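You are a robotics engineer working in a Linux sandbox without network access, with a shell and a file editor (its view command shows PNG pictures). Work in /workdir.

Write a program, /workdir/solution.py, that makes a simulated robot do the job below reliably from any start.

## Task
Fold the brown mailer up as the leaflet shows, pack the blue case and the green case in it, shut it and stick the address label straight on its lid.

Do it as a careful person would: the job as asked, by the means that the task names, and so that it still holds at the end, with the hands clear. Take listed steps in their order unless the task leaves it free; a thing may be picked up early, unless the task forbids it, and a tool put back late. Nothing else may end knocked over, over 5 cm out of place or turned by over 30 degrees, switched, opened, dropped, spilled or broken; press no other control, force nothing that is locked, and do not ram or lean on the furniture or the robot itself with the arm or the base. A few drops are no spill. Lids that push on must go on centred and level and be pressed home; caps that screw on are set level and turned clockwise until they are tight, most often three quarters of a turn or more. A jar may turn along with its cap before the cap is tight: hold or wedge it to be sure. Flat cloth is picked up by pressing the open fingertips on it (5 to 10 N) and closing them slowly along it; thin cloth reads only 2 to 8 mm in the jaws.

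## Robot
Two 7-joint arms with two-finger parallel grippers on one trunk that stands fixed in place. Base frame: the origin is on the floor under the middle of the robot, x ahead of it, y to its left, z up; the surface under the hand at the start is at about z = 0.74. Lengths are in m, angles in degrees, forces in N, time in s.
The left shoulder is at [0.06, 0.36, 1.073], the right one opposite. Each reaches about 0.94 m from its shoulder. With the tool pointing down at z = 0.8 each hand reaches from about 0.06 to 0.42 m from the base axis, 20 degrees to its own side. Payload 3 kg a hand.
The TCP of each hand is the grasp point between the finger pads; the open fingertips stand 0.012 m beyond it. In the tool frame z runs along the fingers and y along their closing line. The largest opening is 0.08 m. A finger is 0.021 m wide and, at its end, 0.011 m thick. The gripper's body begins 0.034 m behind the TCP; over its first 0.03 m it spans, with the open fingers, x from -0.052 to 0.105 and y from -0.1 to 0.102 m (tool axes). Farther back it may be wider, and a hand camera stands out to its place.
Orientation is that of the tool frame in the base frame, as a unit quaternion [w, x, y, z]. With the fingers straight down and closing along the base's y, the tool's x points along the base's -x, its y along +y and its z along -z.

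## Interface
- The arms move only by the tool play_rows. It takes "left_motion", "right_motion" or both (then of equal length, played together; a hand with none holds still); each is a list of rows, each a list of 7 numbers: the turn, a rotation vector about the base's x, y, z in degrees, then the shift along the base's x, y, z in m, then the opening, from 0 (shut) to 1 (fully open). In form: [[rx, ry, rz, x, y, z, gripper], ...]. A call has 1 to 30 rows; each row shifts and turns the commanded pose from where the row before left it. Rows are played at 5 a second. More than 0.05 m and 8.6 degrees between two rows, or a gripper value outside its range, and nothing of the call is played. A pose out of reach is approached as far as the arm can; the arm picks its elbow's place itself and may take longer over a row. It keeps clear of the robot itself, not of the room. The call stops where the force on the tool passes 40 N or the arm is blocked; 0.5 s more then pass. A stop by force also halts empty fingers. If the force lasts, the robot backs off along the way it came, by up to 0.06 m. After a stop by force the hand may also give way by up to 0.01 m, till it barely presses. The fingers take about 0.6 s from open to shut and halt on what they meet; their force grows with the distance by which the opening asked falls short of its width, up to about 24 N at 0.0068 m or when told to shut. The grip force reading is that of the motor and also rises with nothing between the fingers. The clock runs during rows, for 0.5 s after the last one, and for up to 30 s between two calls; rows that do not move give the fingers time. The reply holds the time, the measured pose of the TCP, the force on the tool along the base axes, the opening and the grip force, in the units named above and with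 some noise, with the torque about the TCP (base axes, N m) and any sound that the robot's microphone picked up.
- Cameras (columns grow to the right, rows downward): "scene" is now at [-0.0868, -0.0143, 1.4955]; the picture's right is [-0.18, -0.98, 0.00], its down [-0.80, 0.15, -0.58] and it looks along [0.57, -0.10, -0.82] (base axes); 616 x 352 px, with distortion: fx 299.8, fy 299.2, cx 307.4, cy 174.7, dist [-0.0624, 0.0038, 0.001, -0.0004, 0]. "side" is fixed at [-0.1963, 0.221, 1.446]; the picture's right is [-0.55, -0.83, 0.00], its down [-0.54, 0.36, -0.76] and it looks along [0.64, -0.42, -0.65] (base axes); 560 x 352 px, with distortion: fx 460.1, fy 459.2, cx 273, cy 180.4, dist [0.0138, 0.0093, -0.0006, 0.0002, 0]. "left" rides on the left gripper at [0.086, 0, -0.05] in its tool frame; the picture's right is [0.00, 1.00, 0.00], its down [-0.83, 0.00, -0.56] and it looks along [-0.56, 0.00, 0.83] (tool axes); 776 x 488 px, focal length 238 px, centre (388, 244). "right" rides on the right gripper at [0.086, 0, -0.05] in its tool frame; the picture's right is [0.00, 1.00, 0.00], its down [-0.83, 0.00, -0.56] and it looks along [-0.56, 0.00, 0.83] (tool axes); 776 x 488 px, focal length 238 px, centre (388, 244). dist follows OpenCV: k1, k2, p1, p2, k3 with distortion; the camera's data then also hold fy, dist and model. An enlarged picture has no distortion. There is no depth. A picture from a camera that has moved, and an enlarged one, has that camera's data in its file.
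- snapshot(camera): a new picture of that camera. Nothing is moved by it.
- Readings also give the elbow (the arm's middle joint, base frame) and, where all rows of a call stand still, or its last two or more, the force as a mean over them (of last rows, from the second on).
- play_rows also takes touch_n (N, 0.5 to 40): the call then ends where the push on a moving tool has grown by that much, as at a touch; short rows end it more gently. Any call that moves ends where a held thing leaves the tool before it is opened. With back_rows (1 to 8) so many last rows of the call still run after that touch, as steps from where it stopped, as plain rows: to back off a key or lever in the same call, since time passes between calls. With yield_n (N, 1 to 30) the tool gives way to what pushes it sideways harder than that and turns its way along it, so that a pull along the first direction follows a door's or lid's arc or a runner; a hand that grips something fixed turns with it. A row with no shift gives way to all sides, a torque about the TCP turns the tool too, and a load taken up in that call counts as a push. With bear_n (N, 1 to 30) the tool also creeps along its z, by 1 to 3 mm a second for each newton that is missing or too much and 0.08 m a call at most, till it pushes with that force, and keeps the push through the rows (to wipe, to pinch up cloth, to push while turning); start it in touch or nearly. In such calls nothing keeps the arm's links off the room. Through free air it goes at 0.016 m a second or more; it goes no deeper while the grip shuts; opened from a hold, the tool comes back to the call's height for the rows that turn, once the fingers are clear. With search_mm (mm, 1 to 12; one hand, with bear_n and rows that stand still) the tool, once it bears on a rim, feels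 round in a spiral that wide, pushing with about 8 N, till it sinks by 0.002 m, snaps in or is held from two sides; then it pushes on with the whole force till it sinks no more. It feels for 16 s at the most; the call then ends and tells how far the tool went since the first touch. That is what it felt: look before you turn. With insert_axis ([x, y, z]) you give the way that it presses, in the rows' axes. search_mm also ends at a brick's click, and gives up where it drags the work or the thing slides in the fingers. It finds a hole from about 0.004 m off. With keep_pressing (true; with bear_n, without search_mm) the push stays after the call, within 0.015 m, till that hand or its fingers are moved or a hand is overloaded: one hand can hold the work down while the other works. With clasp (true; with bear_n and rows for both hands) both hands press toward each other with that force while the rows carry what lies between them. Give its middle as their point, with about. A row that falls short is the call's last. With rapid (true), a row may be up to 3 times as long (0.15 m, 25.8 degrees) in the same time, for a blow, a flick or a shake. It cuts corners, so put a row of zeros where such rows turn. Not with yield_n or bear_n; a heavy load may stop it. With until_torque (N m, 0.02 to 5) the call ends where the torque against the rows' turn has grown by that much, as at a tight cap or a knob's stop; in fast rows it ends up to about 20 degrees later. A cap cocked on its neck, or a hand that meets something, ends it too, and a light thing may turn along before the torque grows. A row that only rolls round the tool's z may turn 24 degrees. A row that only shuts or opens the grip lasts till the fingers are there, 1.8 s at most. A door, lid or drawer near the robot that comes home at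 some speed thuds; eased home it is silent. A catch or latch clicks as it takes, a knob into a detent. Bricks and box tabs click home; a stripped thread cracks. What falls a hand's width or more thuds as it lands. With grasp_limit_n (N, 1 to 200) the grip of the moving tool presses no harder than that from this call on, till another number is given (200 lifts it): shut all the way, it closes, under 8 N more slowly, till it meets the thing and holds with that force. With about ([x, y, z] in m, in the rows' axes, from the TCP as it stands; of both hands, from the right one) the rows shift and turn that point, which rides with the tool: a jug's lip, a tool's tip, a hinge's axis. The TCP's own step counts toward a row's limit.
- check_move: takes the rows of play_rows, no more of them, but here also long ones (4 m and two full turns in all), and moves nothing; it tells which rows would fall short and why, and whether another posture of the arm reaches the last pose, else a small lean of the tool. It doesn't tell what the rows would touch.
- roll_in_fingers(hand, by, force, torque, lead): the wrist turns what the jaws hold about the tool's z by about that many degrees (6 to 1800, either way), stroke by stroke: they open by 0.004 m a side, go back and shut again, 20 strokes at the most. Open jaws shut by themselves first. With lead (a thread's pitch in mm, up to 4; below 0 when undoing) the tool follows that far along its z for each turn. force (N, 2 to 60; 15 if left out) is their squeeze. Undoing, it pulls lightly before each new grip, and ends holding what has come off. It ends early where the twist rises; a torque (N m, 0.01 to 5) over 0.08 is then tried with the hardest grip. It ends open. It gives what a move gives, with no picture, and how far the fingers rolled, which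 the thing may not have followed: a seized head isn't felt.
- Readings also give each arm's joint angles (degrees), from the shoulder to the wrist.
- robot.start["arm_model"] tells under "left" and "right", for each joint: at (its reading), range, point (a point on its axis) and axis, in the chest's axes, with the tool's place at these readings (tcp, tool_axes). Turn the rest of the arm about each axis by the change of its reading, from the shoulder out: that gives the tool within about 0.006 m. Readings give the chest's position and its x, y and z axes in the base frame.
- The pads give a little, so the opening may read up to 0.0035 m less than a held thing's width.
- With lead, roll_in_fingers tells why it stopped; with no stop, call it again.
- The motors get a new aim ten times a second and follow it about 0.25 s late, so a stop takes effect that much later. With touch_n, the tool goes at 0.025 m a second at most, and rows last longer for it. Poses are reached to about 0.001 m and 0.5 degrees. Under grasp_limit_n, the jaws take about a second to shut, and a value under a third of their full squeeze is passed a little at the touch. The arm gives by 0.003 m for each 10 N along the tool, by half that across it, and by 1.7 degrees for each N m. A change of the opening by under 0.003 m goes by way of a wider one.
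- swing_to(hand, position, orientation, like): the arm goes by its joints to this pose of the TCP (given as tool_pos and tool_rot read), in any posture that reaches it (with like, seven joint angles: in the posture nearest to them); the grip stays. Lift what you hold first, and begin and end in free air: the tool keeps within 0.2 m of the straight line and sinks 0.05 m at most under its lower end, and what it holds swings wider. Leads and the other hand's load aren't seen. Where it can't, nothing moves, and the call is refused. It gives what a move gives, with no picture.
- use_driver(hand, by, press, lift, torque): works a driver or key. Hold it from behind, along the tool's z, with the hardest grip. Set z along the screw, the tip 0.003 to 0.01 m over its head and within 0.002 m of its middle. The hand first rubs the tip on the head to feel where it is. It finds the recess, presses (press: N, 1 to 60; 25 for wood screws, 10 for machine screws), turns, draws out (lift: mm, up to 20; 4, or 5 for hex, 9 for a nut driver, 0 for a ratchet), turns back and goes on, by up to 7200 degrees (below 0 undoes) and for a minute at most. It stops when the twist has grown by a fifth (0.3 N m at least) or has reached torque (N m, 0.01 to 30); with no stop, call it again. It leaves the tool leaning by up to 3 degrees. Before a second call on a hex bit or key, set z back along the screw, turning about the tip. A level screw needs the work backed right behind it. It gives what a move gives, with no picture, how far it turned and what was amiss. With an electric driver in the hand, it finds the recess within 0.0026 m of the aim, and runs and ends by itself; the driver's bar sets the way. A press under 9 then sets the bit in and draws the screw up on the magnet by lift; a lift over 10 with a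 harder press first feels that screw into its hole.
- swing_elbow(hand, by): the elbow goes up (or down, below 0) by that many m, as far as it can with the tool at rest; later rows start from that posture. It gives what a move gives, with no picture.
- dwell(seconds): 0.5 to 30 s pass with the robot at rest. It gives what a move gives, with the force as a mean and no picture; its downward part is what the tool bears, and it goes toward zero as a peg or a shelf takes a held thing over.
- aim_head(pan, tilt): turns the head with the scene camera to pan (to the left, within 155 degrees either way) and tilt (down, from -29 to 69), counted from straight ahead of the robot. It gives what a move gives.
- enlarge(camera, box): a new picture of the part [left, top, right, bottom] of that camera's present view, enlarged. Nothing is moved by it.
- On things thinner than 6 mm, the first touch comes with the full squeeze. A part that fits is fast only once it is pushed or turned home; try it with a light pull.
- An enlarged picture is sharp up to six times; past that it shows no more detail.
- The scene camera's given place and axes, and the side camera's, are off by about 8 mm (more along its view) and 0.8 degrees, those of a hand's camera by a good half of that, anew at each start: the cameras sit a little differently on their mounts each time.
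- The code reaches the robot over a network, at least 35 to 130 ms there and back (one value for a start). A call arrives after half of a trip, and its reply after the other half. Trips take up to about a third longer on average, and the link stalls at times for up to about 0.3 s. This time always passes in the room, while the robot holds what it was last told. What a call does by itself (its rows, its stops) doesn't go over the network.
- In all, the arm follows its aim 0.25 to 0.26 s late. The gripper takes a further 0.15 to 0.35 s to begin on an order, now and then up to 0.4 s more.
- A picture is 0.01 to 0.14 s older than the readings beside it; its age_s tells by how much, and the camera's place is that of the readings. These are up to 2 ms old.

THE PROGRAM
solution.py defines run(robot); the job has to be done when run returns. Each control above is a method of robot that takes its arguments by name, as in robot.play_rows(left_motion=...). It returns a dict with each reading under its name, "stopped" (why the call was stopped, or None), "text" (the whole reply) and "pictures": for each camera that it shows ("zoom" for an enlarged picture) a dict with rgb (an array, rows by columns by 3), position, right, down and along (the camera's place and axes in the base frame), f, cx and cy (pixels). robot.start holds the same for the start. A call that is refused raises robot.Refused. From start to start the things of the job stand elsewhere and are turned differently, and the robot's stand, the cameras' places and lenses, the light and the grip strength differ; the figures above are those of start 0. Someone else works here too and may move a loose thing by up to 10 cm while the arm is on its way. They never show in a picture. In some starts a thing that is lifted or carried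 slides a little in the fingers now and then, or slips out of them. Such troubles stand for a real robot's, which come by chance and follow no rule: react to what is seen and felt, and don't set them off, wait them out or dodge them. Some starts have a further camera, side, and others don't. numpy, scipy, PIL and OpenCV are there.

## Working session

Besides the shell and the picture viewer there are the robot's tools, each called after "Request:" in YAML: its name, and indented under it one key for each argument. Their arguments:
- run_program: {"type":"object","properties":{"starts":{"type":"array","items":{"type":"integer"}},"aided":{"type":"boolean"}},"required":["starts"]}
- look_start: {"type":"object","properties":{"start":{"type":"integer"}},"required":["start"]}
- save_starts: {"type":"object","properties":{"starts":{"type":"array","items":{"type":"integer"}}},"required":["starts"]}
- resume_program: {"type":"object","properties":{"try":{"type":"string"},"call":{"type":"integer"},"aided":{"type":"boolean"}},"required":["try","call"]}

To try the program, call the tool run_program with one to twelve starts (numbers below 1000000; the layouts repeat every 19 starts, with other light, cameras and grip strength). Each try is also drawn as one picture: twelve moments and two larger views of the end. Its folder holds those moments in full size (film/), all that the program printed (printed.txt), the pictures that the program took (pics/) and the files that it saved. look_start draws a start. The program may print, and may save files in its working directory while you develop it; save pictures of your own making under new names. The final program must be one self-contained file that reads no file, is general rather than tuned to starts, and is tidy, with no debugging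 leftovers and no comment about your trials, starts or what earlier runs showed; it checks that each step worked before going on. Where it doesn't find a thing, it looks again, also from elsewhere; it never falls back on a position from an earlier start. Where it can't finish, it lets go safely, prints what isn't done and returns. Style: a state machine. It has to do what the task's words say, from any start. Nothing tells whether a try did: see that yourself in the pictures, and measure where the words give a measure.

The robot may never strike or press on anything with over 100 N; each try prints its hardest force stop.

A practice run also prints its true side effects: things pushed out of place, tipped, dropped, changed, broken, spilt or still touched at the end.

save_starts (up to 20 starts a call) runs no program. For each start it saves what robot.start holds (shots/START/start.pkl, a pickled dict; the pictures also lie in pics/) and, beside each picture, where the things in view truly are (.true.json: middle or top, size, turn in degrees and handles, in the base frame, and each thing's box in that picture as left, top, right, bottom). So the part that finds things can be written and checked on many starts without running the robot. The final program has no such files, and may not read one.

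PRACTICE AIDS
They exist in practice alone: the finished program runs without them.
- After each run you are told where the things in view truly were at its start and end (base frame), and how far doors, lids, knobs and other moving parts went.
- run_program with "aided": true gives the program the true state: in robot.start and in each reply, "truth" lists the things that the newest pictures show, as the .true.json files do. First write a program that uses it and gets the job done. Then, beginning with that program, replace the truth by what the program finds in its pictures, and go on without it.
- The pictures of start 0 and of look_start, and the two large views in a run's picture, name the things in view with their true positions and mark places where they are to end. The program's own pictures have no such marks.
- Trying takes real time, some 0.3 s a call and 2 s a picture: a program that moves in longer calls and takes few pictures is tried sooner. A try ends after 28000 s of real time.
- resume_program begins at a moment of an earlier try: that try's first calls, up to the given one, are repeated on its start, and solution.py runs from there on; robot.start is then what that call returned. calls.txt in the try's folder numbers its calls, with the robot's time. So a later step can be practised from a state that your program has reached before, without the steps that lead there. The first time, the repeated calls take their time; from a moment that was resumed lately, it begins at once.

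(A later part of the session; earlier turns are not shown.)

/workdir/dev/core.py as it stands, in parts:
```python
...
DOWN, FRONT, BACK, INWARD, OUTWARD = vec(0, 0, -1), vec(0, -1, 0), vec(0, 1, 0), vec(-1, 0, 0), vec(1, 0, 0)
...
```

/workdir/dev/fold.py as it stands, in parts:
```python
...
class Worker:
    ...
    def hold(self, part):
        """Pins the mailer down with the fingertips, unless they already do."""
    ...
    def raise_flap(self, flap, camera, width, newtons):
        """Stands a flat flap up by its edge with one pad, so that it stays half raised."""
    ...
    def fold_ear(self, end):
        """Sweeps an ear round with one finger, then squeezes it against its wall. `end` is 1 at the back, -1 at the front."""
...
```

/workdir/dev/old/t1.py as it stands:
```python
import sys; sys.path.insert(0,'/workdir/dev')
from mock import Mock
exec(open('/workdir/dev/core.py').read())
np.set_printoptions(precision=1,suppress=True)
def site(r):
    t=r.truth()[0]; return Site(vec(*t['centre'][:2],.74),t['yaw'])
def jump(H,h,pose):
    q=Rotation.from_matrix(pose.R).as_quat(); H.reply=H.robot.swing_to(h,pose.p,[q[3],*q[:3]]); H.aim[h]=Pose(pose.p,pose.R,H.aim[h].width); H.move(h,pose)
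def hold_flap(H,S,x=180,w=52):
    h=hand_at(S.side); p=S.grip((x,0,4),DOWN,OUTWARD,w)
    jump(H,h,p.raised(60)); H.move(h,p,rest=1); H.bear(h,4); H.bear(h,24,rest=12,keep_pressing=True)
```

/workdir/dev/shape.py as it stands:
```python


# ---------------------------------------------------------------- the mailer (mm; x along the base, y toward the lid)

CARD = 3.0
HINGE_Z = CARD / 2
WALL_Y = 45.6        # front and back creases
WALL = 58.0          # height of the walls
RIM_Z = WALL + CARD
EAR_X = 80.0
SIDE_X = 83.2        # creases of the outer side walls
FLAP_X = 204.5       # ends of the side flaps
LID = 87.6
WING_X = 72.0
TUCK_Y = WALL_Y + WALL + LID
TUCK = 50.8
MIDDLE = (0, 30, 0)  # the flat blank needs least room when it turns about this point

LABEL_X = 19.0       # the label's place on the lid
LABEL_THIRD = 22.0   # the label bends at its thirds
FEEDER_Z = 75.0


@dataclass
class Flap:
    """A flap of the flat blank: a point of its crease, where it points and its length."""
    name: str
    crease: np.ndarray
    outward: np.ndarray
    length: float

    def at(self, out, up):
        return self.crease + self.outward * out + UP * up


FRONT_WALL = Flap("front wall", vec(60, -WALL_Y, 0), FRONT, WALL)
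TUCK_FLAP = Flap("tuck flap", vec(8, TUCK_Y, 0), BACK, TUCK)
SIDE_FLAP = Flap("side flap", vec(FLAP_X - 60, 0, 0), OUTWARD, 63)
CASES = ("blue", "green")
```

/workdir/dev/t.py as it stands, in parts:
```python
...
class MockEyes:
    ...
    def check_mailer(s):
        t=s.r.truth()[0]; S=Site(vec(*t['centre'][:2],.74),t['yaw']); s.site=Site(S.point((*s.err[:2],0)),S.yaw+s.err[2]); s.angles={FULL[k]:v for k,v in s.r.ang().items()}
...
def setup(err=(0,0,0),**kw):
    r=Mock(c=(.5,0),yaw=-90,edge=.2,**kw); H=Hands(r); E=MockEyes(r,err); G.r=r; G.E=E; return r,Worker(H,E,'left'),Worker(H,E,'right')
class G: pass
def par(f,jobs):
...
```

```bash
cd /workdir/dev; cat mock.py t.py t1.py
```

```text
"""Offline mock: blank with plastic creases + two floating compliant hands, robot-like API."""
import numpy as np, mujoco, cv2, ast
from scipy.spatial.transform import Rotation as Rot
A=np.array
def arc(cx,cy,r,a0,a1,n=4): return [(cx+r*np.cos(a),cy+r*np.sin(a)) for a in np.radians(np.linspace(a0,a1,n))]
def rect(x0,x1,y0,y1): return [(x0,y0),(x1,y0),(x1,y1),(x0,y1)]
MU=[.85]
P={}  # name: parent, pivot, axis, polys, crease length
P['base']=(None,None,None,[rect(-74.5,74.5,-45.6,45.6)]+[[(s*x,y) for x,y in q] for s in(1,-1) for q in(rect(74.5,83.2,11,45.6),rect(74.5,83.2,-45.6,-11),rect(79.5,83.2,-11,11))],0)
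P['fw']=('base',(0,-45.6),(-1,0),[rect(-80,-11,-103.5,-45.6),rect(11,80,-103.5,-45.6),rect(-11,11,-93,-45.6)],160)
P['bw']=('base',(0,45.6),(1,0),[rect(-80,80,45.6,103.6)],160)
P['lid']=('bw',(0,103.6),(1,0),[rect(-72,72,103.6,191.2)],144)
P['tuck']=('lid',(0,191.2),(1,0),[[(-67.5,191.2),(67.5,191.2)]+arc(47.5,222,20,0,90)+arc(-47.5,222,20,90,180)],135)
for s,n in((1,'r'),(-1,'l')):
    m=lambda q:[(s*x,y) for x,y in q]
    ear=[(80,49),(121,49),(121,86),(97,101.5),(80,101.5)]
    P[n+'fe']=('fw',(s*80,-75),(0,-s),[m([(x,-y) for x,y in ear])],52)
    P[n+'be']=('bw',(s*80,75),(0,-s),[m(ear)],52)
    P[n+'ow']=('base',(s*83.2,0),(0,-s),[m(rect(83.2,141.3,-46.5,46.5))],91)
    P[n+'wt']=(n+'ow',(s*141.3,0),(0,-s),[m(rect(141.3,148,-42.5,42.5))],85)
    P[n+'iw']=(n+'wt',(s*148,0),(0,-s),[m([(148,-42.3),(204.5,-39.5),(204.5,39.5),(148,42.3)]),m(rect(204.5,207.5,-9,9))],85)
    P[n+'w']=('lid',(s*72,145),(0,-s),[m([(72,106),(88,111),(103,121),(114,132),(121,143),(121,167),(72,184)])],78)
FULL={'fw':'front wall','bw':'back wall','lid':'lid','tuck':'tuck flap'}
for n,w in(('r','right'),('l','left')): FULL.update({n+'fe':w+' front ear',n+'be':w+' back ear',n+'ow':w+' outer wall',n+'wt':w+' wall top',n+'iw':w+' inner wall',n+'w':w+' lid wing'})
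SETX=[0,14,21,31,40,58,88,113,132,141,147,180,400]; SETY=[0,0,4,10,15.5,27,44.5,59,72,78,83,104,320]
MX=[0,6,12,21,40,88,147,400]; MY=[0,.042,.065,.095,.135,.185,.23,.26]
def vs(v): return ' '.join('%.6f'%x for x in np.ravel(v))
def build(c,yaw,edge,cases):
    meshes=[]
    def mesh(v): meshes.append('<mesh name="m%d" vertex="%s"/>'%(len(meshes),vs(A(v)/1000))); return 'm%d'%(len(meshes)-1)
    def panel(n):
        par,piv,ax,polys,L=P[n]
        s='<body name="%s" %s>'%(n,'pos="%f %f 0.7415" euler="0 0 %f"'%(c[0],c[1],yaw) if par is None else '')
        s+='<joint type="free" damping="0.00002"/>' if par is None else '<joint name="%s" pos="%s" axis="%s" armature="0.00001" damping="%f" range="-170 178"/>'%(n,vs(A([*piv,0])/1000),vs([*ax,0]),L*1e-5)
        for i,q in enumerate(polys): s+='<geom name="%s.%d" type="mesh" mesh="%s" density="150" friction="0.45" rgba=".8 .6 .38 1"/>'%(n,i,mesh([(x,y,z) for x,y in q for z in(-1.5,1.5)]))
        if n=='base': s+='<site name="rslot" pos=".0765 0 0" size=".001"/><site name="lslot" pos="-.0765 0 0" size=".001"/>'
        if n[1:]=='iw': s+='<site name="%s" pos="%f 0 0" size=".001"/>'%(n,.206 if n[0]=='r' else -.206)
        return s+''.join(panel(k) for k in P if P[k][0]==n)+'</body>'
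    def hand(h,y):
        g=lambda n,v,col,mu=MU[0]:'<body gravcomp="1"><geom name="%s.%s" type="mesh" mesh="%s" mass=".001" priority="1" friction="%f .004" condim="4" rgba="%s 1" contype="%d" conaffinity="%d"/></body>'%(h,n,mesh(v),mu,col,2 if h=='left' else 4,5 if h=='left' else 3)
        box=lambda x,y,z:[(a,b,c_) for a in x for b in y for c_ in z]
        s='<body name="%s" pos="0.45 %f 1.02" quat="0 0 1 0" gravcomp="1"><joint type="free"/><inertial pos="0 0 0" mass="3" diaginertia=".03 .03 .03"/>'%(h,y)
        s+=g('body',[(a*t,b*w,z) for t,w,z in((14,98,-34),(20,102,-40),(23,102,-60),(27,100,-85),(27,80,-110)) for a in(1,-1) for b in(1,-1)],'.9 .9 .9',.6)
        s+=g('block',box((-52,-20),(-13,13),(-46,-83)),'.6 .6 .9',.6)
        Rc=Rot.from_euler('y',-34,degrees=True).as_matrix()
        s+=g('cam',A(box((-12.5,12.5),(-12.5,12.5),(-12.5,12.5)))@Rc.T+[95,0,-67],'.9 .3 .3',.6)
        s+=g('stick',[(x,b,z+d) for x,z in((30,-97),(85,-72)) for b in(-6,6) for d in(-5,5)],'.5 .3 .3',.6)
        s+=g('link7',[(x,y_,z) for x,y_ in arc(0,0,45,0,330,12) for z in(-110,-260)],'.8 .8 .8',.6)
        for k in(1,-1):
            s+='<body name="%s%d" gravcomp="1"><joint name="%s%d" type="slide" axis="0 %d 0" range="0 .04" damping="60" armature=".5"/><inertial pos="0 0 0" mass=".05" diaginertia="1e-5 1e-5 1e-5"/>'%(h,k,h,k,k)
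            s+=g('fin%d'%k,[(a*t,k*y_,z) for t,ys,z in((8.75,(1.2,11),12),(10.5,(1.5,25),-23),(10.5,(1.5,26),-36)) for a in(1,-1) for y_ in ys],'.35 .35 .35')
            s+=g('pad%d'%k,box((-8.5,8.5),(0,8*k),(-6,11.2)),'.15 .15 .15')+'</body>'
        return s+'</body>'
    body=panel('base')+hand('left',.25)+hand('right',-.3)
    for i,(x,y,z,a) in enumerate(cases): body+='<body name="case%d" pos="%f %f %f" euler="0 0 %f"><freejoint/><geom name="case%d." type="box" size=".049 .026 .008" mass=".05" friction=".45" rgba="%s 1"/></body>'%(i,x,y,z,a,i,('.2 .3 .9','.2 .8 .4')[i])
    ex=''.join('<exclude body1="%s1" body2="%s-1"/>'%(h,h) for h in('left','right'))+'<exclude body1="row" body2="riw"/><exclude body1="low" body2="liw"/>'*0
    eq=''.join('<joint joint1="%s1" joint2="%s-1" solref=".004 1" solimp=".999 .9999 .001"/>'%(h,h) for h in('left','right'))
    eq+=''.join('<connect site1="%siw" site2="%sslot" active="false" solref=".01 1"/>'%(n,n) for n in 'rl')
    return mujoco.MjModel.from_xml_string('''<mujoco><option timestep="0.002" integrator="implicitfast" cone="elliptic" impratio="100"/>
<default><geom solref=".005 1" solimp=".98 .995 .001"/></default><asset>%s</asset><worldbody>
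<geom name="table." type="box" size=".4 .9 .02" pos="%f 0 .72" priority="1" friction=".3" rgba=".55 .62 .66 1"/>%s</worldbody><contact>%s</contact><equality>%s</equality></mujoco>'''%(''.join(meshes),edge+.4,body,ex,eq))
class Mock:
    class Refused(Exception): pass
    def __init__(s,c=(.5,0),yaw=-90,edge=.35,cases=(),law='plateau',seed=0,sets=None,gain=1,dahl=1.,now=None):
        s.m=m=build(c,yaw,edge,cases); s.d=d=mujoco.MjData(m); s.rng=np.random.default_rng(seed); s.law=law; s.nc=len(cases)
        s.J=[n for n in P if n!='base']; s.jid=A([m.joint(n).id for n in s.J]); s.qa=m.jnt_qposadr[s.jid]; s.L=A([P[n][4] for n in s.J])/160*gain
        s.peak=np.zeros(len(s.J))+14.; s.rest=np.zeros(len(s.J)); s.latch={'r':False,'l':False}
        for n,v in (sets or {}).items():
            i=s.J.index(n); s.rest[i]=v; s.peak[i]=max(14,np.interp(abs(v),SETY[1:],SETX[1:])); d.qpos[s.qa[i]]=np.radians(v)
        for n,v in (now or {}).items(): d.qpos[s.qa[s.J.index(n)]]=np.radians(v)
        s.dahl=np.sign(s.rest)*dahl; s.th=np.degrees(d.qpos[s.qa])
        s.H={}
        for h in('left','right'):
            b=m.body(h); da=m.jnt_dofadr[b.jntadr[0]]; m.dof_damping[da:da+3]=170; m.dof_damping[da+3:da+6]=2
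            f=[m.joint(h+k).id for k in('1','-1')]; d.qpos[m.jnt_qposadr[f]]=.04
            s.H[h]=dict(b=b.id,da=da,qa=m.jnt_qposadr[b.jntadr[0]],fq=m.jnt_qposadr[f],fd=m.jnt_dofadr[f],g=1.,lim=24.,keep=False,F=np.zeros(3),T=np.zeros(3),gf=0,off=np.zeros(3))
        for h,H in s.H.items(): H['p'],H['R']=s.pose(h); H['ap'],H['aR']=s.pose(h)
        s.frames=[]; s.film=0; s.touch={}; s.sounds=[]; s.hi=np.zeros(len(s.J)); s.view=dict(); s.maxF=0
        s.step(.3); s.start=s.reply(None); s.start['arm_model']=ast.literal_eval(open('/workdir/runs/002_start4/printed.txt').read().split('\n')[1]); s.start['pictures']={}
    def pose(s,h): b=s.H[h]['b']; return s.d.xpos[b].copy(),s.d.xmat[b].reshape(3,3).copy()
    def creases(s):
        th=np.degrees(s.d.qpos[s.qa]); s.hi=np.maximum(s.hi,th)
        s.peak=np.maximum(s.peak,abs(th)); e=s.peak-np.interp(s.peak,SETX,SETY)
        s.rest=np.clip(s.rest,th-e,th+e)
        band=.5+.1*abs(s.rest); s.dahl=np.clip(s.dahl-(th-s.th)/2.5,-1,1); s.th=th
        k=np.interp(s.peak,MX,MY)/(e+2*band)
        s.m.jnt_stiffness[s.jid]=k*s.L*57.3; s.m.qpos_spring[s.qa]=np.radians(s.rest+band*(s.dahl-np.sign(s.rest)))
        for i,n in enumerate('rl'):
            if not s.latch[n] and th[s.J.index(n+'iw')]>50 and np.linalg.norm(s.d.site_xpos[s.m.site(n+'iw').id]-s.d.site_xpos[s.m.site(n+'slot').id])<.003: s.latch[n]=True; s.sounds.append('a click'); s.d.eq_active[2+i]=1
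    def step(s,T,fn=None):
        m,d=s.m,s.d; n=max(1,int(round(T/.008))); e=np.zeros(3); q=np.zeros(4); q2=np.zeros(4)
        for i in range(n):
            if fn: fn((i+1)/n)
            for h,H in s.H.items():
                p,R=s.pose(h); H['ap']+=(H['p']-H['ap'])*.06; mujoco.mju_mat2Quat(q,(H['R']@H['aR'].T).ravel()); mujoco.mju_quat2Vel(e,q,1)
                mujoco.mju_axisAngle2Quat(q2,e/(np.linalg.norm(e)+1e-12),np.linalg.norm(e)*.06); M=np.zeros(9); mujoco.mju_quat2Mat(M,q2); H['aR']=M.reshape(3,3)@H['aR']
                mujoco.mju_mat2Quat(q,(H['aR']@R.T).ravel()); mujoco.mju_quat2Vel(e,q,1)
                F=2600*(H['ap']+H['off']-p); Tq=34*e; d.xfrc_applied[H['b']]=[*F,*Tq]; v=d.qvel[H['da']:H['da']+6]
                H['F']=H['F']*.8+.2*(170*v[:3]-F); H['T']=H['T']*.8+.2*(2*R@v[3:]-Tq)
                w=d.qpos[H['fq']].sum(); H['gf']=np.clip((H['g']*.08-w)*3500,-H['lim'],24); d.qfrc_applied[H['fd']]=H['gf']; m.dof_damping[H['fd']]=300
            s.creases()
            mujoco.mj_step(m,d,4)
            if i%5==0:
                f=np.zeros(6)
                for j in range(d.ncon):
                    a,b=sorted([m.geom(int(g)).name for g in d.contact[j].geom],key=lambda x:not x.startswith(('left','right')))
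                    if a.startswith(('left','right')):
                        mujoco.mj_contactForce(m,d,j,f); k=a[0].upper()+a.split('.')[1][:3]+'-'+(b if b.startswith(('left','right')) else b.split('.')[0]); s.touch[k]=max(s.touch.get(k,0),f[0])
            if s.film and d.time>=s.nextf: s.nextf+=s.film; s.shot()
    def ang(s): return dict(zip(s.J,np.degrees(s.d.qpos[s.qa])))
    def truth(s):
        b=s.m.body('base').id; R=s.d.xmat[b].reshape(3,3)
        T=[dict(name='brown mailer',centre=s.d.xpos[b].tolist(),yaw=np.degrees(np.arctan2(R[1,0],R[0,0])),tilt=np.degrees(np.arccos(min(1,R[2,2]))),exact=True)]
        for i in range(s.nc):
            b=s.m.body('case%d'%i).id; R=s.d.xmat[b].reshape(3,3); T.append(dict(name='case',centre=s.d.xpos[b].tolist(),yaw=np.degrees(np.arctan2(R[1,0],R[0,0]))))
        return T+[dict(name='brown mailer '+FULL[n],now=a) for n,a in s.ang().items()]
    def reply(s,stopped):
        r=dict(clock=round(s.d.time,1),stopped=stopped,text='\n'.join('sound: '+x for x in s.sounds),truth=s.truth(),pictures={}); s.sounds=[]
        r['chest position']=[0,0,1.0723]; r['chest axes']=np.eye(3).tolist()
        for h,H in s.H.items():
            p,R=s.pose(h); q=Rot.from_matrix(R).as_quat()
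            r.update({h+'_tool_pos':p-H['off'],h+'_tool_rot':[q[3],*q[:3]],h+'_force':H['F'].copy(),h+'_ft_torque':H['T'].copy(),h+'_gripper_width':s.d.qpos[H['fq']].sum(),h+'_gripper_force':abs(H['gf']),h+'_joint angles':H.get('q',[-30,0,0,120,0,50,0])})
        return r
    def reset(s,h): H=s.H[h]; H['p'],H['R']=s.pose(h); H['p']=H['p']-H['off']; H['keep']=False
    def play_rows(s,left_motion=None,right_motion=None,touch_n=None,bear_n=None,keep_pressing=False,grasp_limit_n=None,rapid=False,insert_axis=None):
        rows={h:A(v,float) for h,v in(('left',left_motion),('right',right_motion)) if v is not None}; N=len(next(iter(rows.values()))); assert N<=30; stop=None
        for h,v in rows.items():
            assert (np.linalg.norm(v[:,:3],axis=1)<=8.6).all() and (np.linalg.norm(v[:,3:6],axis=1)<=.05).all() and (v[:,6]>=0).all() and (v[:,6]<=1).all()
            if s.H[h]['keep']: s.reset(h)
            if grasp_limit_n: s.H[h]['lim']=min(24,grasp_limit_n)
        F0={h:s.H[h]['F'].copy() for h in rows}
        for i in range(N):
            T=max(.2,max(np.linalg.norm(v[i,3:6]) for v in rows.values())/.025) if touch_n else .2
            for h,v in rows.items():
                if not v[i,:6].any() and abs(v[i,6]-s.H[h]['g'])>.04: T=max(T,.9)
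            n=int(round(T/.04))
            for k in range(n):
                for h,v in rows.items():
                    H=s.H[h]; H['p']=H['p']+v[i,3:6]/n; H['R']=Rot.from_rotvec(v[i,:3]/n,degrees=True).as_matrix()@H['R']; H['g']=v[i,6]
                    if bear_n: z=H['R'][:,2] if insert_axis is None else A(insert_axis); H['p']=H['p']+z*(.016 if -H['F']@z<.4 and not v[i,:6].any() else np.clip((bear_n+H['F']@z)*.001,-.02,.02))*.04
                    if touch_n and np.linalg.norm(H['F']-F0[h])>touch_n: stop='touch'
                for H in s.H.values():
                    s.maxF=max(s.maxF,np.linalg.norm(H['F']))
                    if np.linalg.norm(H['F'])>40: stop='force'
                if stop: break
                s.step(.04)
            if stop: break
        if stop:
            for h in s.H:
                if stop=='force' or not s.H[h]['keep']: s.reset(h)
        s.step(.5); r=s.reply(stop)
        if bear_n:
            for h in rows:
                if keep_pressing: s.H[h]['keep']=True
        return r
    def dwell(s,seconds): s.step(seconds); return s.reply(None)
    def swing_to(s,hand,position,orientation,like=None):
        H=s.H[hand]; H['q']=like; s.d.qpos[H['qa']:H['qa']+7]=[*position,*orientation]; mujoco.mj_forward(s.m,s.d); H['p'],H['R']=s.pose(hand); H['ap'],H['aR']=s.pose(hand); H['keep']=False; s.step(.1); return s.reply(None)
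    def snapshot(s,camera): return dict(truth=s.truth(),pictures={},text='',stopped=None)
    enlarge=lambda s,camera,box:s.snapshot(camera)
    def log(s,t=''):
        a=s.ang(); T=s.truth()[0]
        print('%-10s t=%.0f'%(t,s.d.time),' '.join('%s=%.0f%s'%(n,a[n],'(%.0f)'%h if h>a[n]+6 else '') for n,h in zip(s.J,s.hi) if abs(a[n])>1.5 or h>8),'| at %.1f %.1f z%.1f yaw%.1f tilt%.0f'%(*(A(T['centre'])*1000-[500,0,741.5]),T['yaw']+90,T['tilt']),'latch' *sum(s.latch.values()),'|',' '.join('%s:%.0f'%kv for kv in s.touch.items() if kv[1]>.15))
        s.touch={}; s.hi=np.degrees(s.d.qpos[s.qa])
    def roll(s,dt,**view): s.film=dt; s.nextf=s.d.time; s.view=view
    def shot(s,**kw):
        v=dict(az=-25,el=25,at=(.52,0,.81),size=.42,W=300,Hh=230); v.update(s.view); v.update(kw); W,Hh=v['W'],v['Hh']
        az,el=np.radians([v['az'],v['el']]); f=A([np.cos(el)*np.cos(az),-np.cos(el)*np.sin(az),-np.sin(el)]); r=np.cross(f,[0,0,1]); r/=np.linalg.norm(r); dn=np.cross(f,r); D=1.5
        u,w=np.meshgrid((np.arange(W)-W/2)/W*v['size']/D,(np.arange(Hh)-Hh/2)/W*v['size']/D); V=(f+u[...,None]*r+w[...,None]*dn).reshape(-1,3); V/=np.linalg.norm(V,axis=1)[:,None]
        g=np.zeros(len(V),np.int32); dist=np.zeros(len(V)); nr=np.zeros(len(V)*3)
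        mujoco.mj_multiRay(s.m,s.d,A(v['at'])-D*f,V.ravel(),None,1,-1,g,dist,nr,len(V),5)
        sh=.45+.55*abs(nr.reshape(-1,3)@A([-.5,.3,.81])); im=(s.m.geom_rgba[g,2::-1]*sh[:,None]*255*(g>=0)[:,None]).reshape(Hh,W,3); bid=s.m.geom_bodyid[g].reshape(Hh,W)
        im[1:][bid[1:]!=bid[:-1]]*=.4; im[:,1:][bid[:,1:]!=bid[:,:-1]]*=.4; im=im.astype('u1').copy(); cv2.putText(im,'%.1f'%s.d.time,(2,12),0,.45,(0,255,255),1); s.frames.append(im)
    def save(s,cols=5,path='/tmp/m.png'):
        F=s.frames+[s.frames[0]*0]*(-len(s.frames)%cols); cv2.imwrite(path,np.vstack([np.hstack(F[i:i+cols]) for i in range(0,len(F),cols)]))
if __name__=='__main__':
    import time
    t=time.time(); r=Mock(sets=dict(fw=80,bw=80,rfe=90,rbe=90,riw=20)); r.step(1); print(time.time()-t); r.log(); t=time.time(); r.shot(size=.8); r.shot(az=60); print(time.time()-t); r.save(2)
"""harness: exec library + mock"""
import sys,io,contextlib,re; sys.path.insert(0,'/workdir/dev')
from mock import Mock,FULL
for f in('core.py','kin.py','shape.py','fold.py'): exec(compile(open('/workdir/dev/'+f).read(),f,'exec'))
np.set_printoptions(precision=1,suppress=True,linewidth=200)
class MockEyes:
    def __init__(s,r,err): s.r=r; s.err=err; s.check_mailer()
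    def check_mailer(s):
        t=s.r.truth()[0]; S=Site(vec(*t['centre'][:2],.74),t['yaw']); s.site=Site(S.point((*s.err[:2],0)),S.yaw+s.err[2]); s.angles={FULL[k]:v for k,v in s.r.ang().items()}
    def slopes(s): return s.angles['back wall'],s.angles['back wall']+s.angles['lid']
    def case(s,i): t=s.r.truth()[1+i]; return Site(vec(*t['centre'][:2],.74),t['yaw'])
def simple_swing(self,hand,pose,then): self.swing_to(hand,pose,np.zeros(7)); REC.append((hand,'swing',pose,then))
Hands.swing=simple_swing; REC=[]
_play=Hands.play; VERB=[0]
def play(self,paths,*a,**k):
    f=sys._getframe(1)
    while f.f_code.co_name in('move','move_both','bear','play','carry'): f=f.f_back
    for h,p in paths.items(): REC.extend((h,f.f_code.co_name,x,None) for x in p)
    out=_play(self,paths,*a,**k)
    if VERB[0] and f.f_code.co_name not in('travel','fly_over','hold','land','let_go'): self.robot.log('%s:%d w%.1f'%(f.f_code.co_name[:9],f.f_lineno,self.width(next(iter(paths)))))
    return out
Hands.play=play
def setup(err=(0,0,0),**kw):
    r=Mock(c=(.5,0),yaw=-90,edge=.2,**kw); H=Hands(r); E=MockEyes(r,err); G.r=r; G.E=E; return r,Worker(H,E,'left'),Worker(H,E,'right')
class G: pass
def par(f,jobs):
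    import multiprocessing as mp
    global _w
    def _w(j):
        o=io.StringIO()
        with contextlib.redirect_stdout(o):
            try: f(*j)
            except Trouble as e: print('TROUBLE',e); G.r.log('x')
        return '%s\n%s'%(j,o.getvalue())
    with mp.Pool(2) as p:
        for s in p.imap(_w,jobs): print(s,end='',flush=True)
def boxed(err=(0,0,0),packed=False,cases=(),now={},**sets):
    S=dict(fw=76,bw=76,lid=12,tuck=-8,rfe=88,lfe=88,rbe=88,lbe=88,row=47,low=47,rwt=47,lwt=47,riw=58,liw=58); S.update(sets)
    r,L,R=setup(err,sets=S,now={**dict(fw=89,bw=89,row=89.5,low=89.5,rwt=90,lwt=90,riw=90.5,liw=90.5),**now},cases=[(.504,0,.7512,-90),(.504,0,.7674,-90)] if packed else cases)
    log=r.log
    def short(t):
        o=io.StringIO()
        with contextlib.redirect_stdout(o): log(t)
        print(re.sub(r' ([lr]([fb]e|ow|wt|iw))=\S+|latch','',o.getvalue()),end='')
    r.log=short; return r,L,R
exec(open('/workdir/dev/t.py').read())
import pickle
def f(err):
    r,L,R=setup(err,cases=[(.7,.3,.7482,-70),(.6,.35,.7482,-100)]); E=G.E
    def do(name,g,*a): n=len(REC); out=g(*a); E.check_mailer(); r.log(name); OPS.append((name,E.site,REC[n:])); return out
    OPS=[]
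    do('hold base',L.hold,'base'); do('raise front',R.raise_flap,FRONT_WALL,OUTWARD,60,7)
    do('hold flap',L.hold,'flap'); do('raise tuck',R.raise_flap,TUCK_FLAP,OUTWARD,60,7); do('draw',R.draw_back_wall)
    do('crease b',R.crease_wall,1); do('crease f',R.crease_wall,-1); do('ear f',R.fold_ear,-1); do('ear b',R.fold_ear,1)
    L.let_go(); do('hold flap',R.hold,'flap'); do('ear f',L.fold_ear,-1); do('ear b',L.fold_ear,1)
    do('raise',L.raise_flap,SIDE_FLAP,FRONT,44,4); do('roll',L.roll_side); do('square b',L.square_wall,1); do('square f',L.square_wall,-1)
    R.let_go(); do('hold wall',L.hold,'wall'); do('raise',R.raise_flap,SIDE_FLAP,FRONT,44,4); do('roll',R.roll_side)
    L.let_go(); do('hold wall',R.hold,'wall')
    for i,(dip,y) in enumerate(((22,0),(12,3))):
        L.take_case(lambda:E.case(i)); do('pack',L.pack_case,dip,y); print([(E.site.local(vec(*t['centre'])),round(wrap(t['yaw']-E.site.yaw,180))) for t in r.truth()[1:3]])
    do('wing',L.fold_wing); R.let_go(); do('hold front',L.hold,"wall's front"); do('wing',R.fold_wing)
    do('hold corner',L.hold,'corner'); do('crease tuck',R.crease_tuck); b=do('tip',R.tip_lid); do('let go',L.let_go); do('tuck in',R.tuck_in,b)
    pickle.dump([(n,(S.origin,S.yaw),[(h,w,(p.p,p.R,p.width),t and (t.p,t.R,t.width)) for h,w,p,t in rec]) for n,S,rec in OPS],open('/tmp/ops.pkl','wb'))
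par(f,eval(sys.argv[1]))
```

```bash
cd /workdir/dev; sed -i 's/def simple_swing(self,hand,pose,then): self.swing_to(hand,pose,np.zeros(7)); REC.append((hand,.swing.,pose,then))/def simple_swing(self,hand,pose,*later): self.swing_to(hand,pose,np.zeros(7))/' t.py
cat > t2.py <<'E'
exec(open('/workdir/dev/t.py').read())
def f(kind,gain):
    if kind=='left':
        r,L,R=setup(sets=dict(fw=72,bw=70,lid=4,rfe=88,lfe=92,rbe=88,lbe=92,row=47,rwt=47,riw=58),now=dict(fw=82,bw=82,row=89.5,rwt=90,riw=90.5),gain=gain)
        R.hold('wall'); VERB[0]=1; L.raise_flap(SIDE_FLAP,FRONT,44,4)
    if kind=='ear':
        r,L,R=setup(sets=dict(fw=82,bw=70,lid=4,rfe=-8,lfe=-8,rbe=-6,lbe=-6),gain=gain)
        L.hold('flap'); VERB[0]=1; R.fold_ear(-1); G.E.check_mailer(); R.fold_ear(1)
    if kind=='tuck':
        r,L,R=setup(sets=dict(fw=36),gain=gain)
        L.hold('flap'); VERB[0]=1; R.raise_flap(TUCK_FLAP,OUTWARD,60,7)
    VERB[0]=0
par(f,eval(sys.argv[1]))
E
time python t2.py "[('left',1),('ear',1),('ear',1.6),('tuck',1)]" | cut -c1-230 | grep -v "raise_fla:[0-9]* w4[34].[0-9] t=[0-9]* fw=8[0-9] bw=8[0-9] lid=[0-9] rfe.*xxx" | sed -E 's/ (lid|rfe|rbe|row|rwt|riw)=[-0-9()]*//g' | head -12;
```

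```text
('left', 1)
rise:49 w44.0 t=12 fw=83 bw=83 lfe=92 lbe=92 | at 0.1 3.7 z0.1 yaw1.0 tilt0 latch | Rbod-rw:1 Rfin-rwt:16
raise_fla:129 w44.0 t=15 fw=83 bw=83 lfe=92 lbe=92 | at 0.0 3.7 z0.1 yaw1.1 tilt0 latch | Rbod-rw:1 Rfin-rwt:15
raise_fla:132 w44.0 t=19 fw=83 bw=83 lfe=92 lbe=92 | at -0.1 3.7 z0.1 yaw1.2 tilt0 latch | Rbod-rw:1 Rfin-rwt:15 Lfin-table:3
raise_fla:135 w44.6 t=21 fw=83 bw=83 lfe=92 lbe=92 | at -0.1 3.7 z0.1 yaw1.2 tilt0 latch | Rbod-rw:1 Rfin-rwt:14 Lpad-liw:6
raise_fla:135 w44.5 t=23 fw=83 bw=83 rw=-2 lfe=92 lbe=92 | at -0.1 3.6 z0.1 yaw1.2 tilt0 latch | Rbod-rw:1 Rfin-rwt:14 Lpad-liw:4
raise_fla:138 w44.4 t=24 fw=83 bw=83 rw=-2 lfe=92 lbe=92 | at -0.2 3.6 z0.1 yaw1.2 tilt0 latch | Rbod-rw:2 Rfin-rwt:14 Lpad-liw:4 Lfin-table:2
raise_fla:139 w44.5 t=25 fw=84 bw=84 rw=-2 lfe=92 lbe=92 | at -0.2 3.6 z0.1 yaw1.2 tilt0 latch | Lfin-table:2 Rbod-rw:2 Rfin-rwt:13 Lpad-liw:3
raise_fla:146 w44.5 t=29 fw=84 bw=84 rw=-3 lfe=92 lbe=92 lwt=13 liw=14 | at -0.1 3.2 z0.1 yaw1.3 tilt0 latch | Lfin-table:2 Rbod-rw:2 Rfin-rwt:13 Lpad-liw:4
raise_fla:151 w44.2 t=32 fw=84 bw=84 rw=-4 lfe=92 lbe=92 lwt=12 liw=75 | at 0.0 2.5 z0.1 yaw1.3 tilt0 latch | Rbod-rw:2 Rfin-rwt:12 Lpad-liw:6 Lfin-liw:11
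raise_fla:152 w44.0 t=33 fw=84 bw=84 rw=-4 lfe=92 lbe=92 lwt=0(16) liw=33(75) | at -0.4 2.5 z0.1 yaw1.6 tilt0 latch | Rbod-rw:2 Rfin-rwt:11 Lfin-liw:7
('ear', 1)
real	0m48.364s
user	1m15.527s
sys	0m0.464s
```

```bash
cd /workdir/dev; python t2.py "[('ear',1),('ear',1.6)]" | cut -c1-200 | sed -E 's/ (lid|lfe|lbe)=[-0-9()]*//g' | grep -v "Lfin-lwt:[0-9]* *$" | head -40
```

```text
('ear', 1)
fold_ear:231 w46.1 t=20 fw=76(85) bw=67 rfe=139 rbe=-6 | at -0.6 0.3 z0.5 yaw-0.2 tilt0  | Lfin-lwt:12 Rfin-rfe:4 Rpad-rfe:5
fold_ear:232 w10.2 t=22 fw=84 bw=67 rfe=158 rbe=-6 | at -0.9 0.5 z0.0 yaw-0.3 tilt0  | Rpad-rfe:6 Lfin-lwt:11 Rpad-fw:7
fold_ear:233 w52.0 t=24 fw=79 bw=67 rfe=88(158) rbe=-6 | at -0.8 0.5 z0.1 yaw-0.3 tilt0  | Rpad-fw:3 Rpad-rfe:4 Lfin-lwt:12 Rfin-rfe:1
fold_ear:231 w46.0 t=31 fw=79 bw=68 rfe=88 rbe=134 | at -1.2 0.5 z0.7 yaw-0.5 tilt0  | Lfin-lwt:13 Rfin-rbe:3 Rpad-rbe:3
fold_ear:232 w10.4 t=33 fw=79 bw=82 rfe=88 rbe=158 | at -0.7 0.9 z0.0 yaw-0.3 tilt0  | Lfin-lwt:11 Rbod-rw:1 Rpad-rbe:7 Rfin-rbe:1 Rpad-bw:9
fold_ear:233 w52.0 t=35 fw=79 bw=68(82) rfe=88 rbe=90(158) | at -0.7 0.9 z0.0 yaw-0.3 tilt0  | Rpad-bw:1 Rpad-rbe:2 Lfin-lwt:12 Rfin-rbe:1
('ear', 1.6)
rise:49 w46.0 t=13 fw=72(82) bw=66 rfe=-8(0) rbe=-6(0) | at -287.8 2.4 z0.4 yaw-0.2 tilt0  | Lfin-table:6
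fold_ear:228 w46.0 t=15 fw=72 bw=66 rfe=-8 rbe=-6 | at -653.6 -16.3 z-5236.3 yaw24.8 tilt37  | Lfin-table:6
fold_ear:230 w46.0 t=18 fw=76 bw=65 rfe=-8 rbe=-6 | at -1486.1 -17.3 z-83625.6 yaw22.8 tilt18  | Lfin-table:6
fold_ear:231 w46.0 t=22 fw=74 bw=66 rfe=-8 rbe=-6 | at -2561.6 -15.4 z-315548.5 yaw20.8 tilt40  | Lfin-table:6
fold_ear:232 w9.0 t=24 fw=76 bw=65 rfe=-8 rbe=-6 | at -3121.2 4.9 z-501647.5 yaw-5.6 tilt108  | Lfin-table:6
fold_ear:233 w52.0 t=26 fw=75 bw=65 rfe=-8 rbe=-6 | at -3572.6 31.0 z-707032.5 yaw28.4 tilt95  | Lfin-table:6
fold_ear:234 w46.0 t=27 fw=71 bw=67 rfe=-8 rbe=-6 | at -3905.7 15.2 z-841641.3 yaw32.2 tilt149  | Lfin-table:6
rise:49 w46.0 t=29 fw=72 bw=66 rfe=-8 rbe=-6 | at -4384.9 -12.7 z-1073201.2 yaw18.6 tilt20  | Lfin-table:6
fold_ear:228 w46.0 t=32 fw=72 bw=67 rfe=-8 rbe=-6 | at -5058.4 15.8 z-1497357.8 yaw-19.3 tilt153  | Lfin-table:6
fold_ear:230 w46.0 t=38 fw=77 bw=65 rfe=-8 rbe=-6 | at -6765.6 -21.0 z-2765832.2 yaw165.3 tilt97  | Lfin-table:6
fold_ear:231 w46.0 t=42 fw=75 bw=66 rfe=-8 rbe=-6 | at -7866.9 12.6 z-3743246.1 yaw204.4 tilt169  | Lfin-table:6
fold_ear:232 w9.0 t=44 fw=77 bw=65 rfe=-8 rbe=-6 | at -8426.9 55.3 z-4329875.8 yaw262.7 tilt93  | Lfin-table:6
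fold_ear:233 w52.0 t=46 fw=76 bw=65 rfe=-8 rbe=-6 | at -8919.7 10.4 z-4897045.4 yaw252.9 tilt152  | Lfin-table:6
fold_ear:234 w46.0 t=47 fw=74 bw=66 rfe=-8 rbe=-6 | at -9196.7 -17.0 z-5240765.9 yaw249.0 tilt140  | Lfin-table:6
```

```bash
cd /workdir; for s in 0 6; do echo start $s; grep -B1 -A1 "raise_flap:542<raise_side" runs/059_start$s/log.txt | cut -c1-110| sed 's/<[a-z_]*:[0-9]*//' | awk '/^--/{print "";next}{printf "%s | ",substr($0,index($0," p["))}'; echo; done; ls runs/059_start0 runs/059_start0/film | head -30; sed -n 1,3p runs/059_start0/calls.txt; ls -la --time-style=full-iso runs/059_start0/pics | sed -n '4p;$p'; ls runs/059_start0/pics | wc -l;  ls -ld --time-style=full-iso runs/058_start0 runs/059_start0 runs/059_start0/*.txt
```

```text
start 0
 p[185   0  14] F[5 0 3] w45.2 |  p[181   0  43] F[4 0 1] w45.2 |  p[129   1  72] F[1 1 1] w44.7 | 
 p[-183    0   15] F[-4 -1  5] w45.3 |  p[-178    1   43] F[-1 -1  0] w44.6 |  p[-129    0   71] F[0 0 0] w44.6 | 
 p[-186    0   15] F[-3  0  2] w45.3 |  p[-179   -1   43] F[ 0  0 -1] w44.6 |  p[-129   -1   71] F[ 0 -1  0] w44.6 | 
 p[-185    0   15] F[-4 -1  4] w45.2 |  p[-177    0   43] F[0 0 0] w44.3 |  p[-127    0   72] F[ 1  1 -1] w44.3 | 
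 p[-184    0   15] F[-4 -2  5] w45.1 |  p[-178   -1   44] F[0 1 0] w44.5 |  p[-127   -1   71] F[-1 -1  0] w44.5 | 
start 6
 p[187   1  13] F[2 0 2] w44.5 |  p[182   1  40] F[4 2 1] w44.8 |  p[132  -1  70] F[ 2 -2  0] w44.1 | 
runs/059_start0:
calls.txt
film
film.png
log.txt
looks.pkl
pics
printed.txt
solution.py

runs/059_start0/film:
00_0s.png
01_35s.png
02_59s.png
03_103s.png
04_151s.png
05_217s.png
06_273s.png
07_375s.png
08_517s.png
09_676s.png
10_750s.png
11_842s.png
1 1.1 s play_rows
2 4.8 s swing_to
3 5.8 s play_rows
-rw-r--r-- 1 agent agent    194 1970-01-01 00:00:00.000000000 +0000 000_left.json
-rw-r--r-- 1 agent agent 261229 1970-01-01 00:00:00.000000000 +0000 681_zoom.png
464
drwxr-xr-x 4 agent agent  4096 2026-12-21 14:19:37.698435449 +0000 runs/058_start0
drwxr-xr-x 4 agent agent  4096 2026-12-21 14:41:11.454480038 +0000 runs/059_start0
-rw-r--r-- 1 agent agent 13488 1970-01-01 00:00:00.000000000 +0000 runs/059_start0/calls.txt
-rw-r--r-- 1 agent agent 38114 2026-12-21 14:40:33.898478744 +0000 runs/059_start0/log.txt
-rw-r--r-- 1 agent agent  1357 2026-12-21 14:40:33.898478744 +0000 runs/059_start0/printed.txt
```

```bash
cd /workdir/dev; cat mk.sh; grep -n "=====" ../runs/059_start0/log.txt | tail -6; grep -n "=====" ../runs/059_start8/log.txt | head -6;  sed -n '/===== TUCK_FLAP call 116/,/raise_flap:525/p' ../runs/059_start8/log.txt | cut -c1-120 | tail -12; grep -n "lid" old/fold_v3.py old/fold_v2.py | head -8 | cut -c1-200
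```

```text
#!/bin/bash
cd /workdir/dev; cat core.py kin.py shape.py fold.py $(ls eyes.py 2>/dev/null) job.py dbg.py consts.py "$@" > ../solution.py
python -c "compile(open('/workdir/solution.py').read(),'s','exec')"
354:===== RIGHT_WALL call 454
379:===== LEFT_EARS call 480
424:===== LEFT_FLAP call 540
445:===== LEFT_FLAP call 564
465:===== LEFT_FLAP call 587
485:===== LEFT_FLAP call 610
1:===== SURVEY call 0
7:===== CLEAR call 7
44:===== ARRANGE call 55
62:===== FRONT_FLAP call 78
93:===== TUCK_FLAP call 116
125:===== TUCK_FLAP call 155
124 t148 hold:501<steady:1001 L p[-162   -1   70] F[0 0 1] w64.3
   look 472 -99 yaw -87.7 tilt 0 fw=36 stale: bw lid tuck llw rlw
128 t149 hold:503<steady:1001 L p[-144    2   35] F[0 1 0] w64.3
129 t151 land:480<hold:505 L p[-144    1   23] F[ 0  0 -1] w64.3
130 t153 bear:434<land:481 L p[-145    0   18] F[ 0 -1  3] w64.2
131 t154 bear:434<hold:506 L p[-145    0   18] F[-1 -2 14] w64.2
132 t156 bear:434<hold:507 L p[-145    0   18] F[-2 -4 23] w64.2
133 t158 rise:445<fly_over:449 R p[ 58 -59 252] F[-1  0  0] w59.8
134 t161 swing:226<fly_over:450 R p[  7 220 252] F[0 1 0] w59.8 q[ 10  31  15  86  -7  67 -66]
135 t163 travel:454<raise_flap:523 R p[  6 219  56] F[1 0 1] w59.8
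   look 472 -99 yaw -87.7 tilt 0 fw=36 stale: rfe rbe row rwt riw
139 t164 raise_flap:525<raise_tuck:1090 R p[  8 219  33] F[0 0 0] w59.8
old/fold_v3.py:3:# ---------------------------------------------------------------- the blank (mm; x along the base, y toward the lid)
old/fold_v3.py:136:        """Slides a finger under a creased flap, pinches it and stands it upright."""
old/fold_v3.py:182:        """Pinches the tuck and draws lid and wall far over the base, so that the wall springs back upright."""
old/fold_v2.py:3:# ---------------------------------------------------------------- the blank (mm; x along the base, y toward the lid)
old/fold_v2.py:134:        """Pinches the tuck and draws lid and wall far over the base, so that the wall springs back upright."""
```

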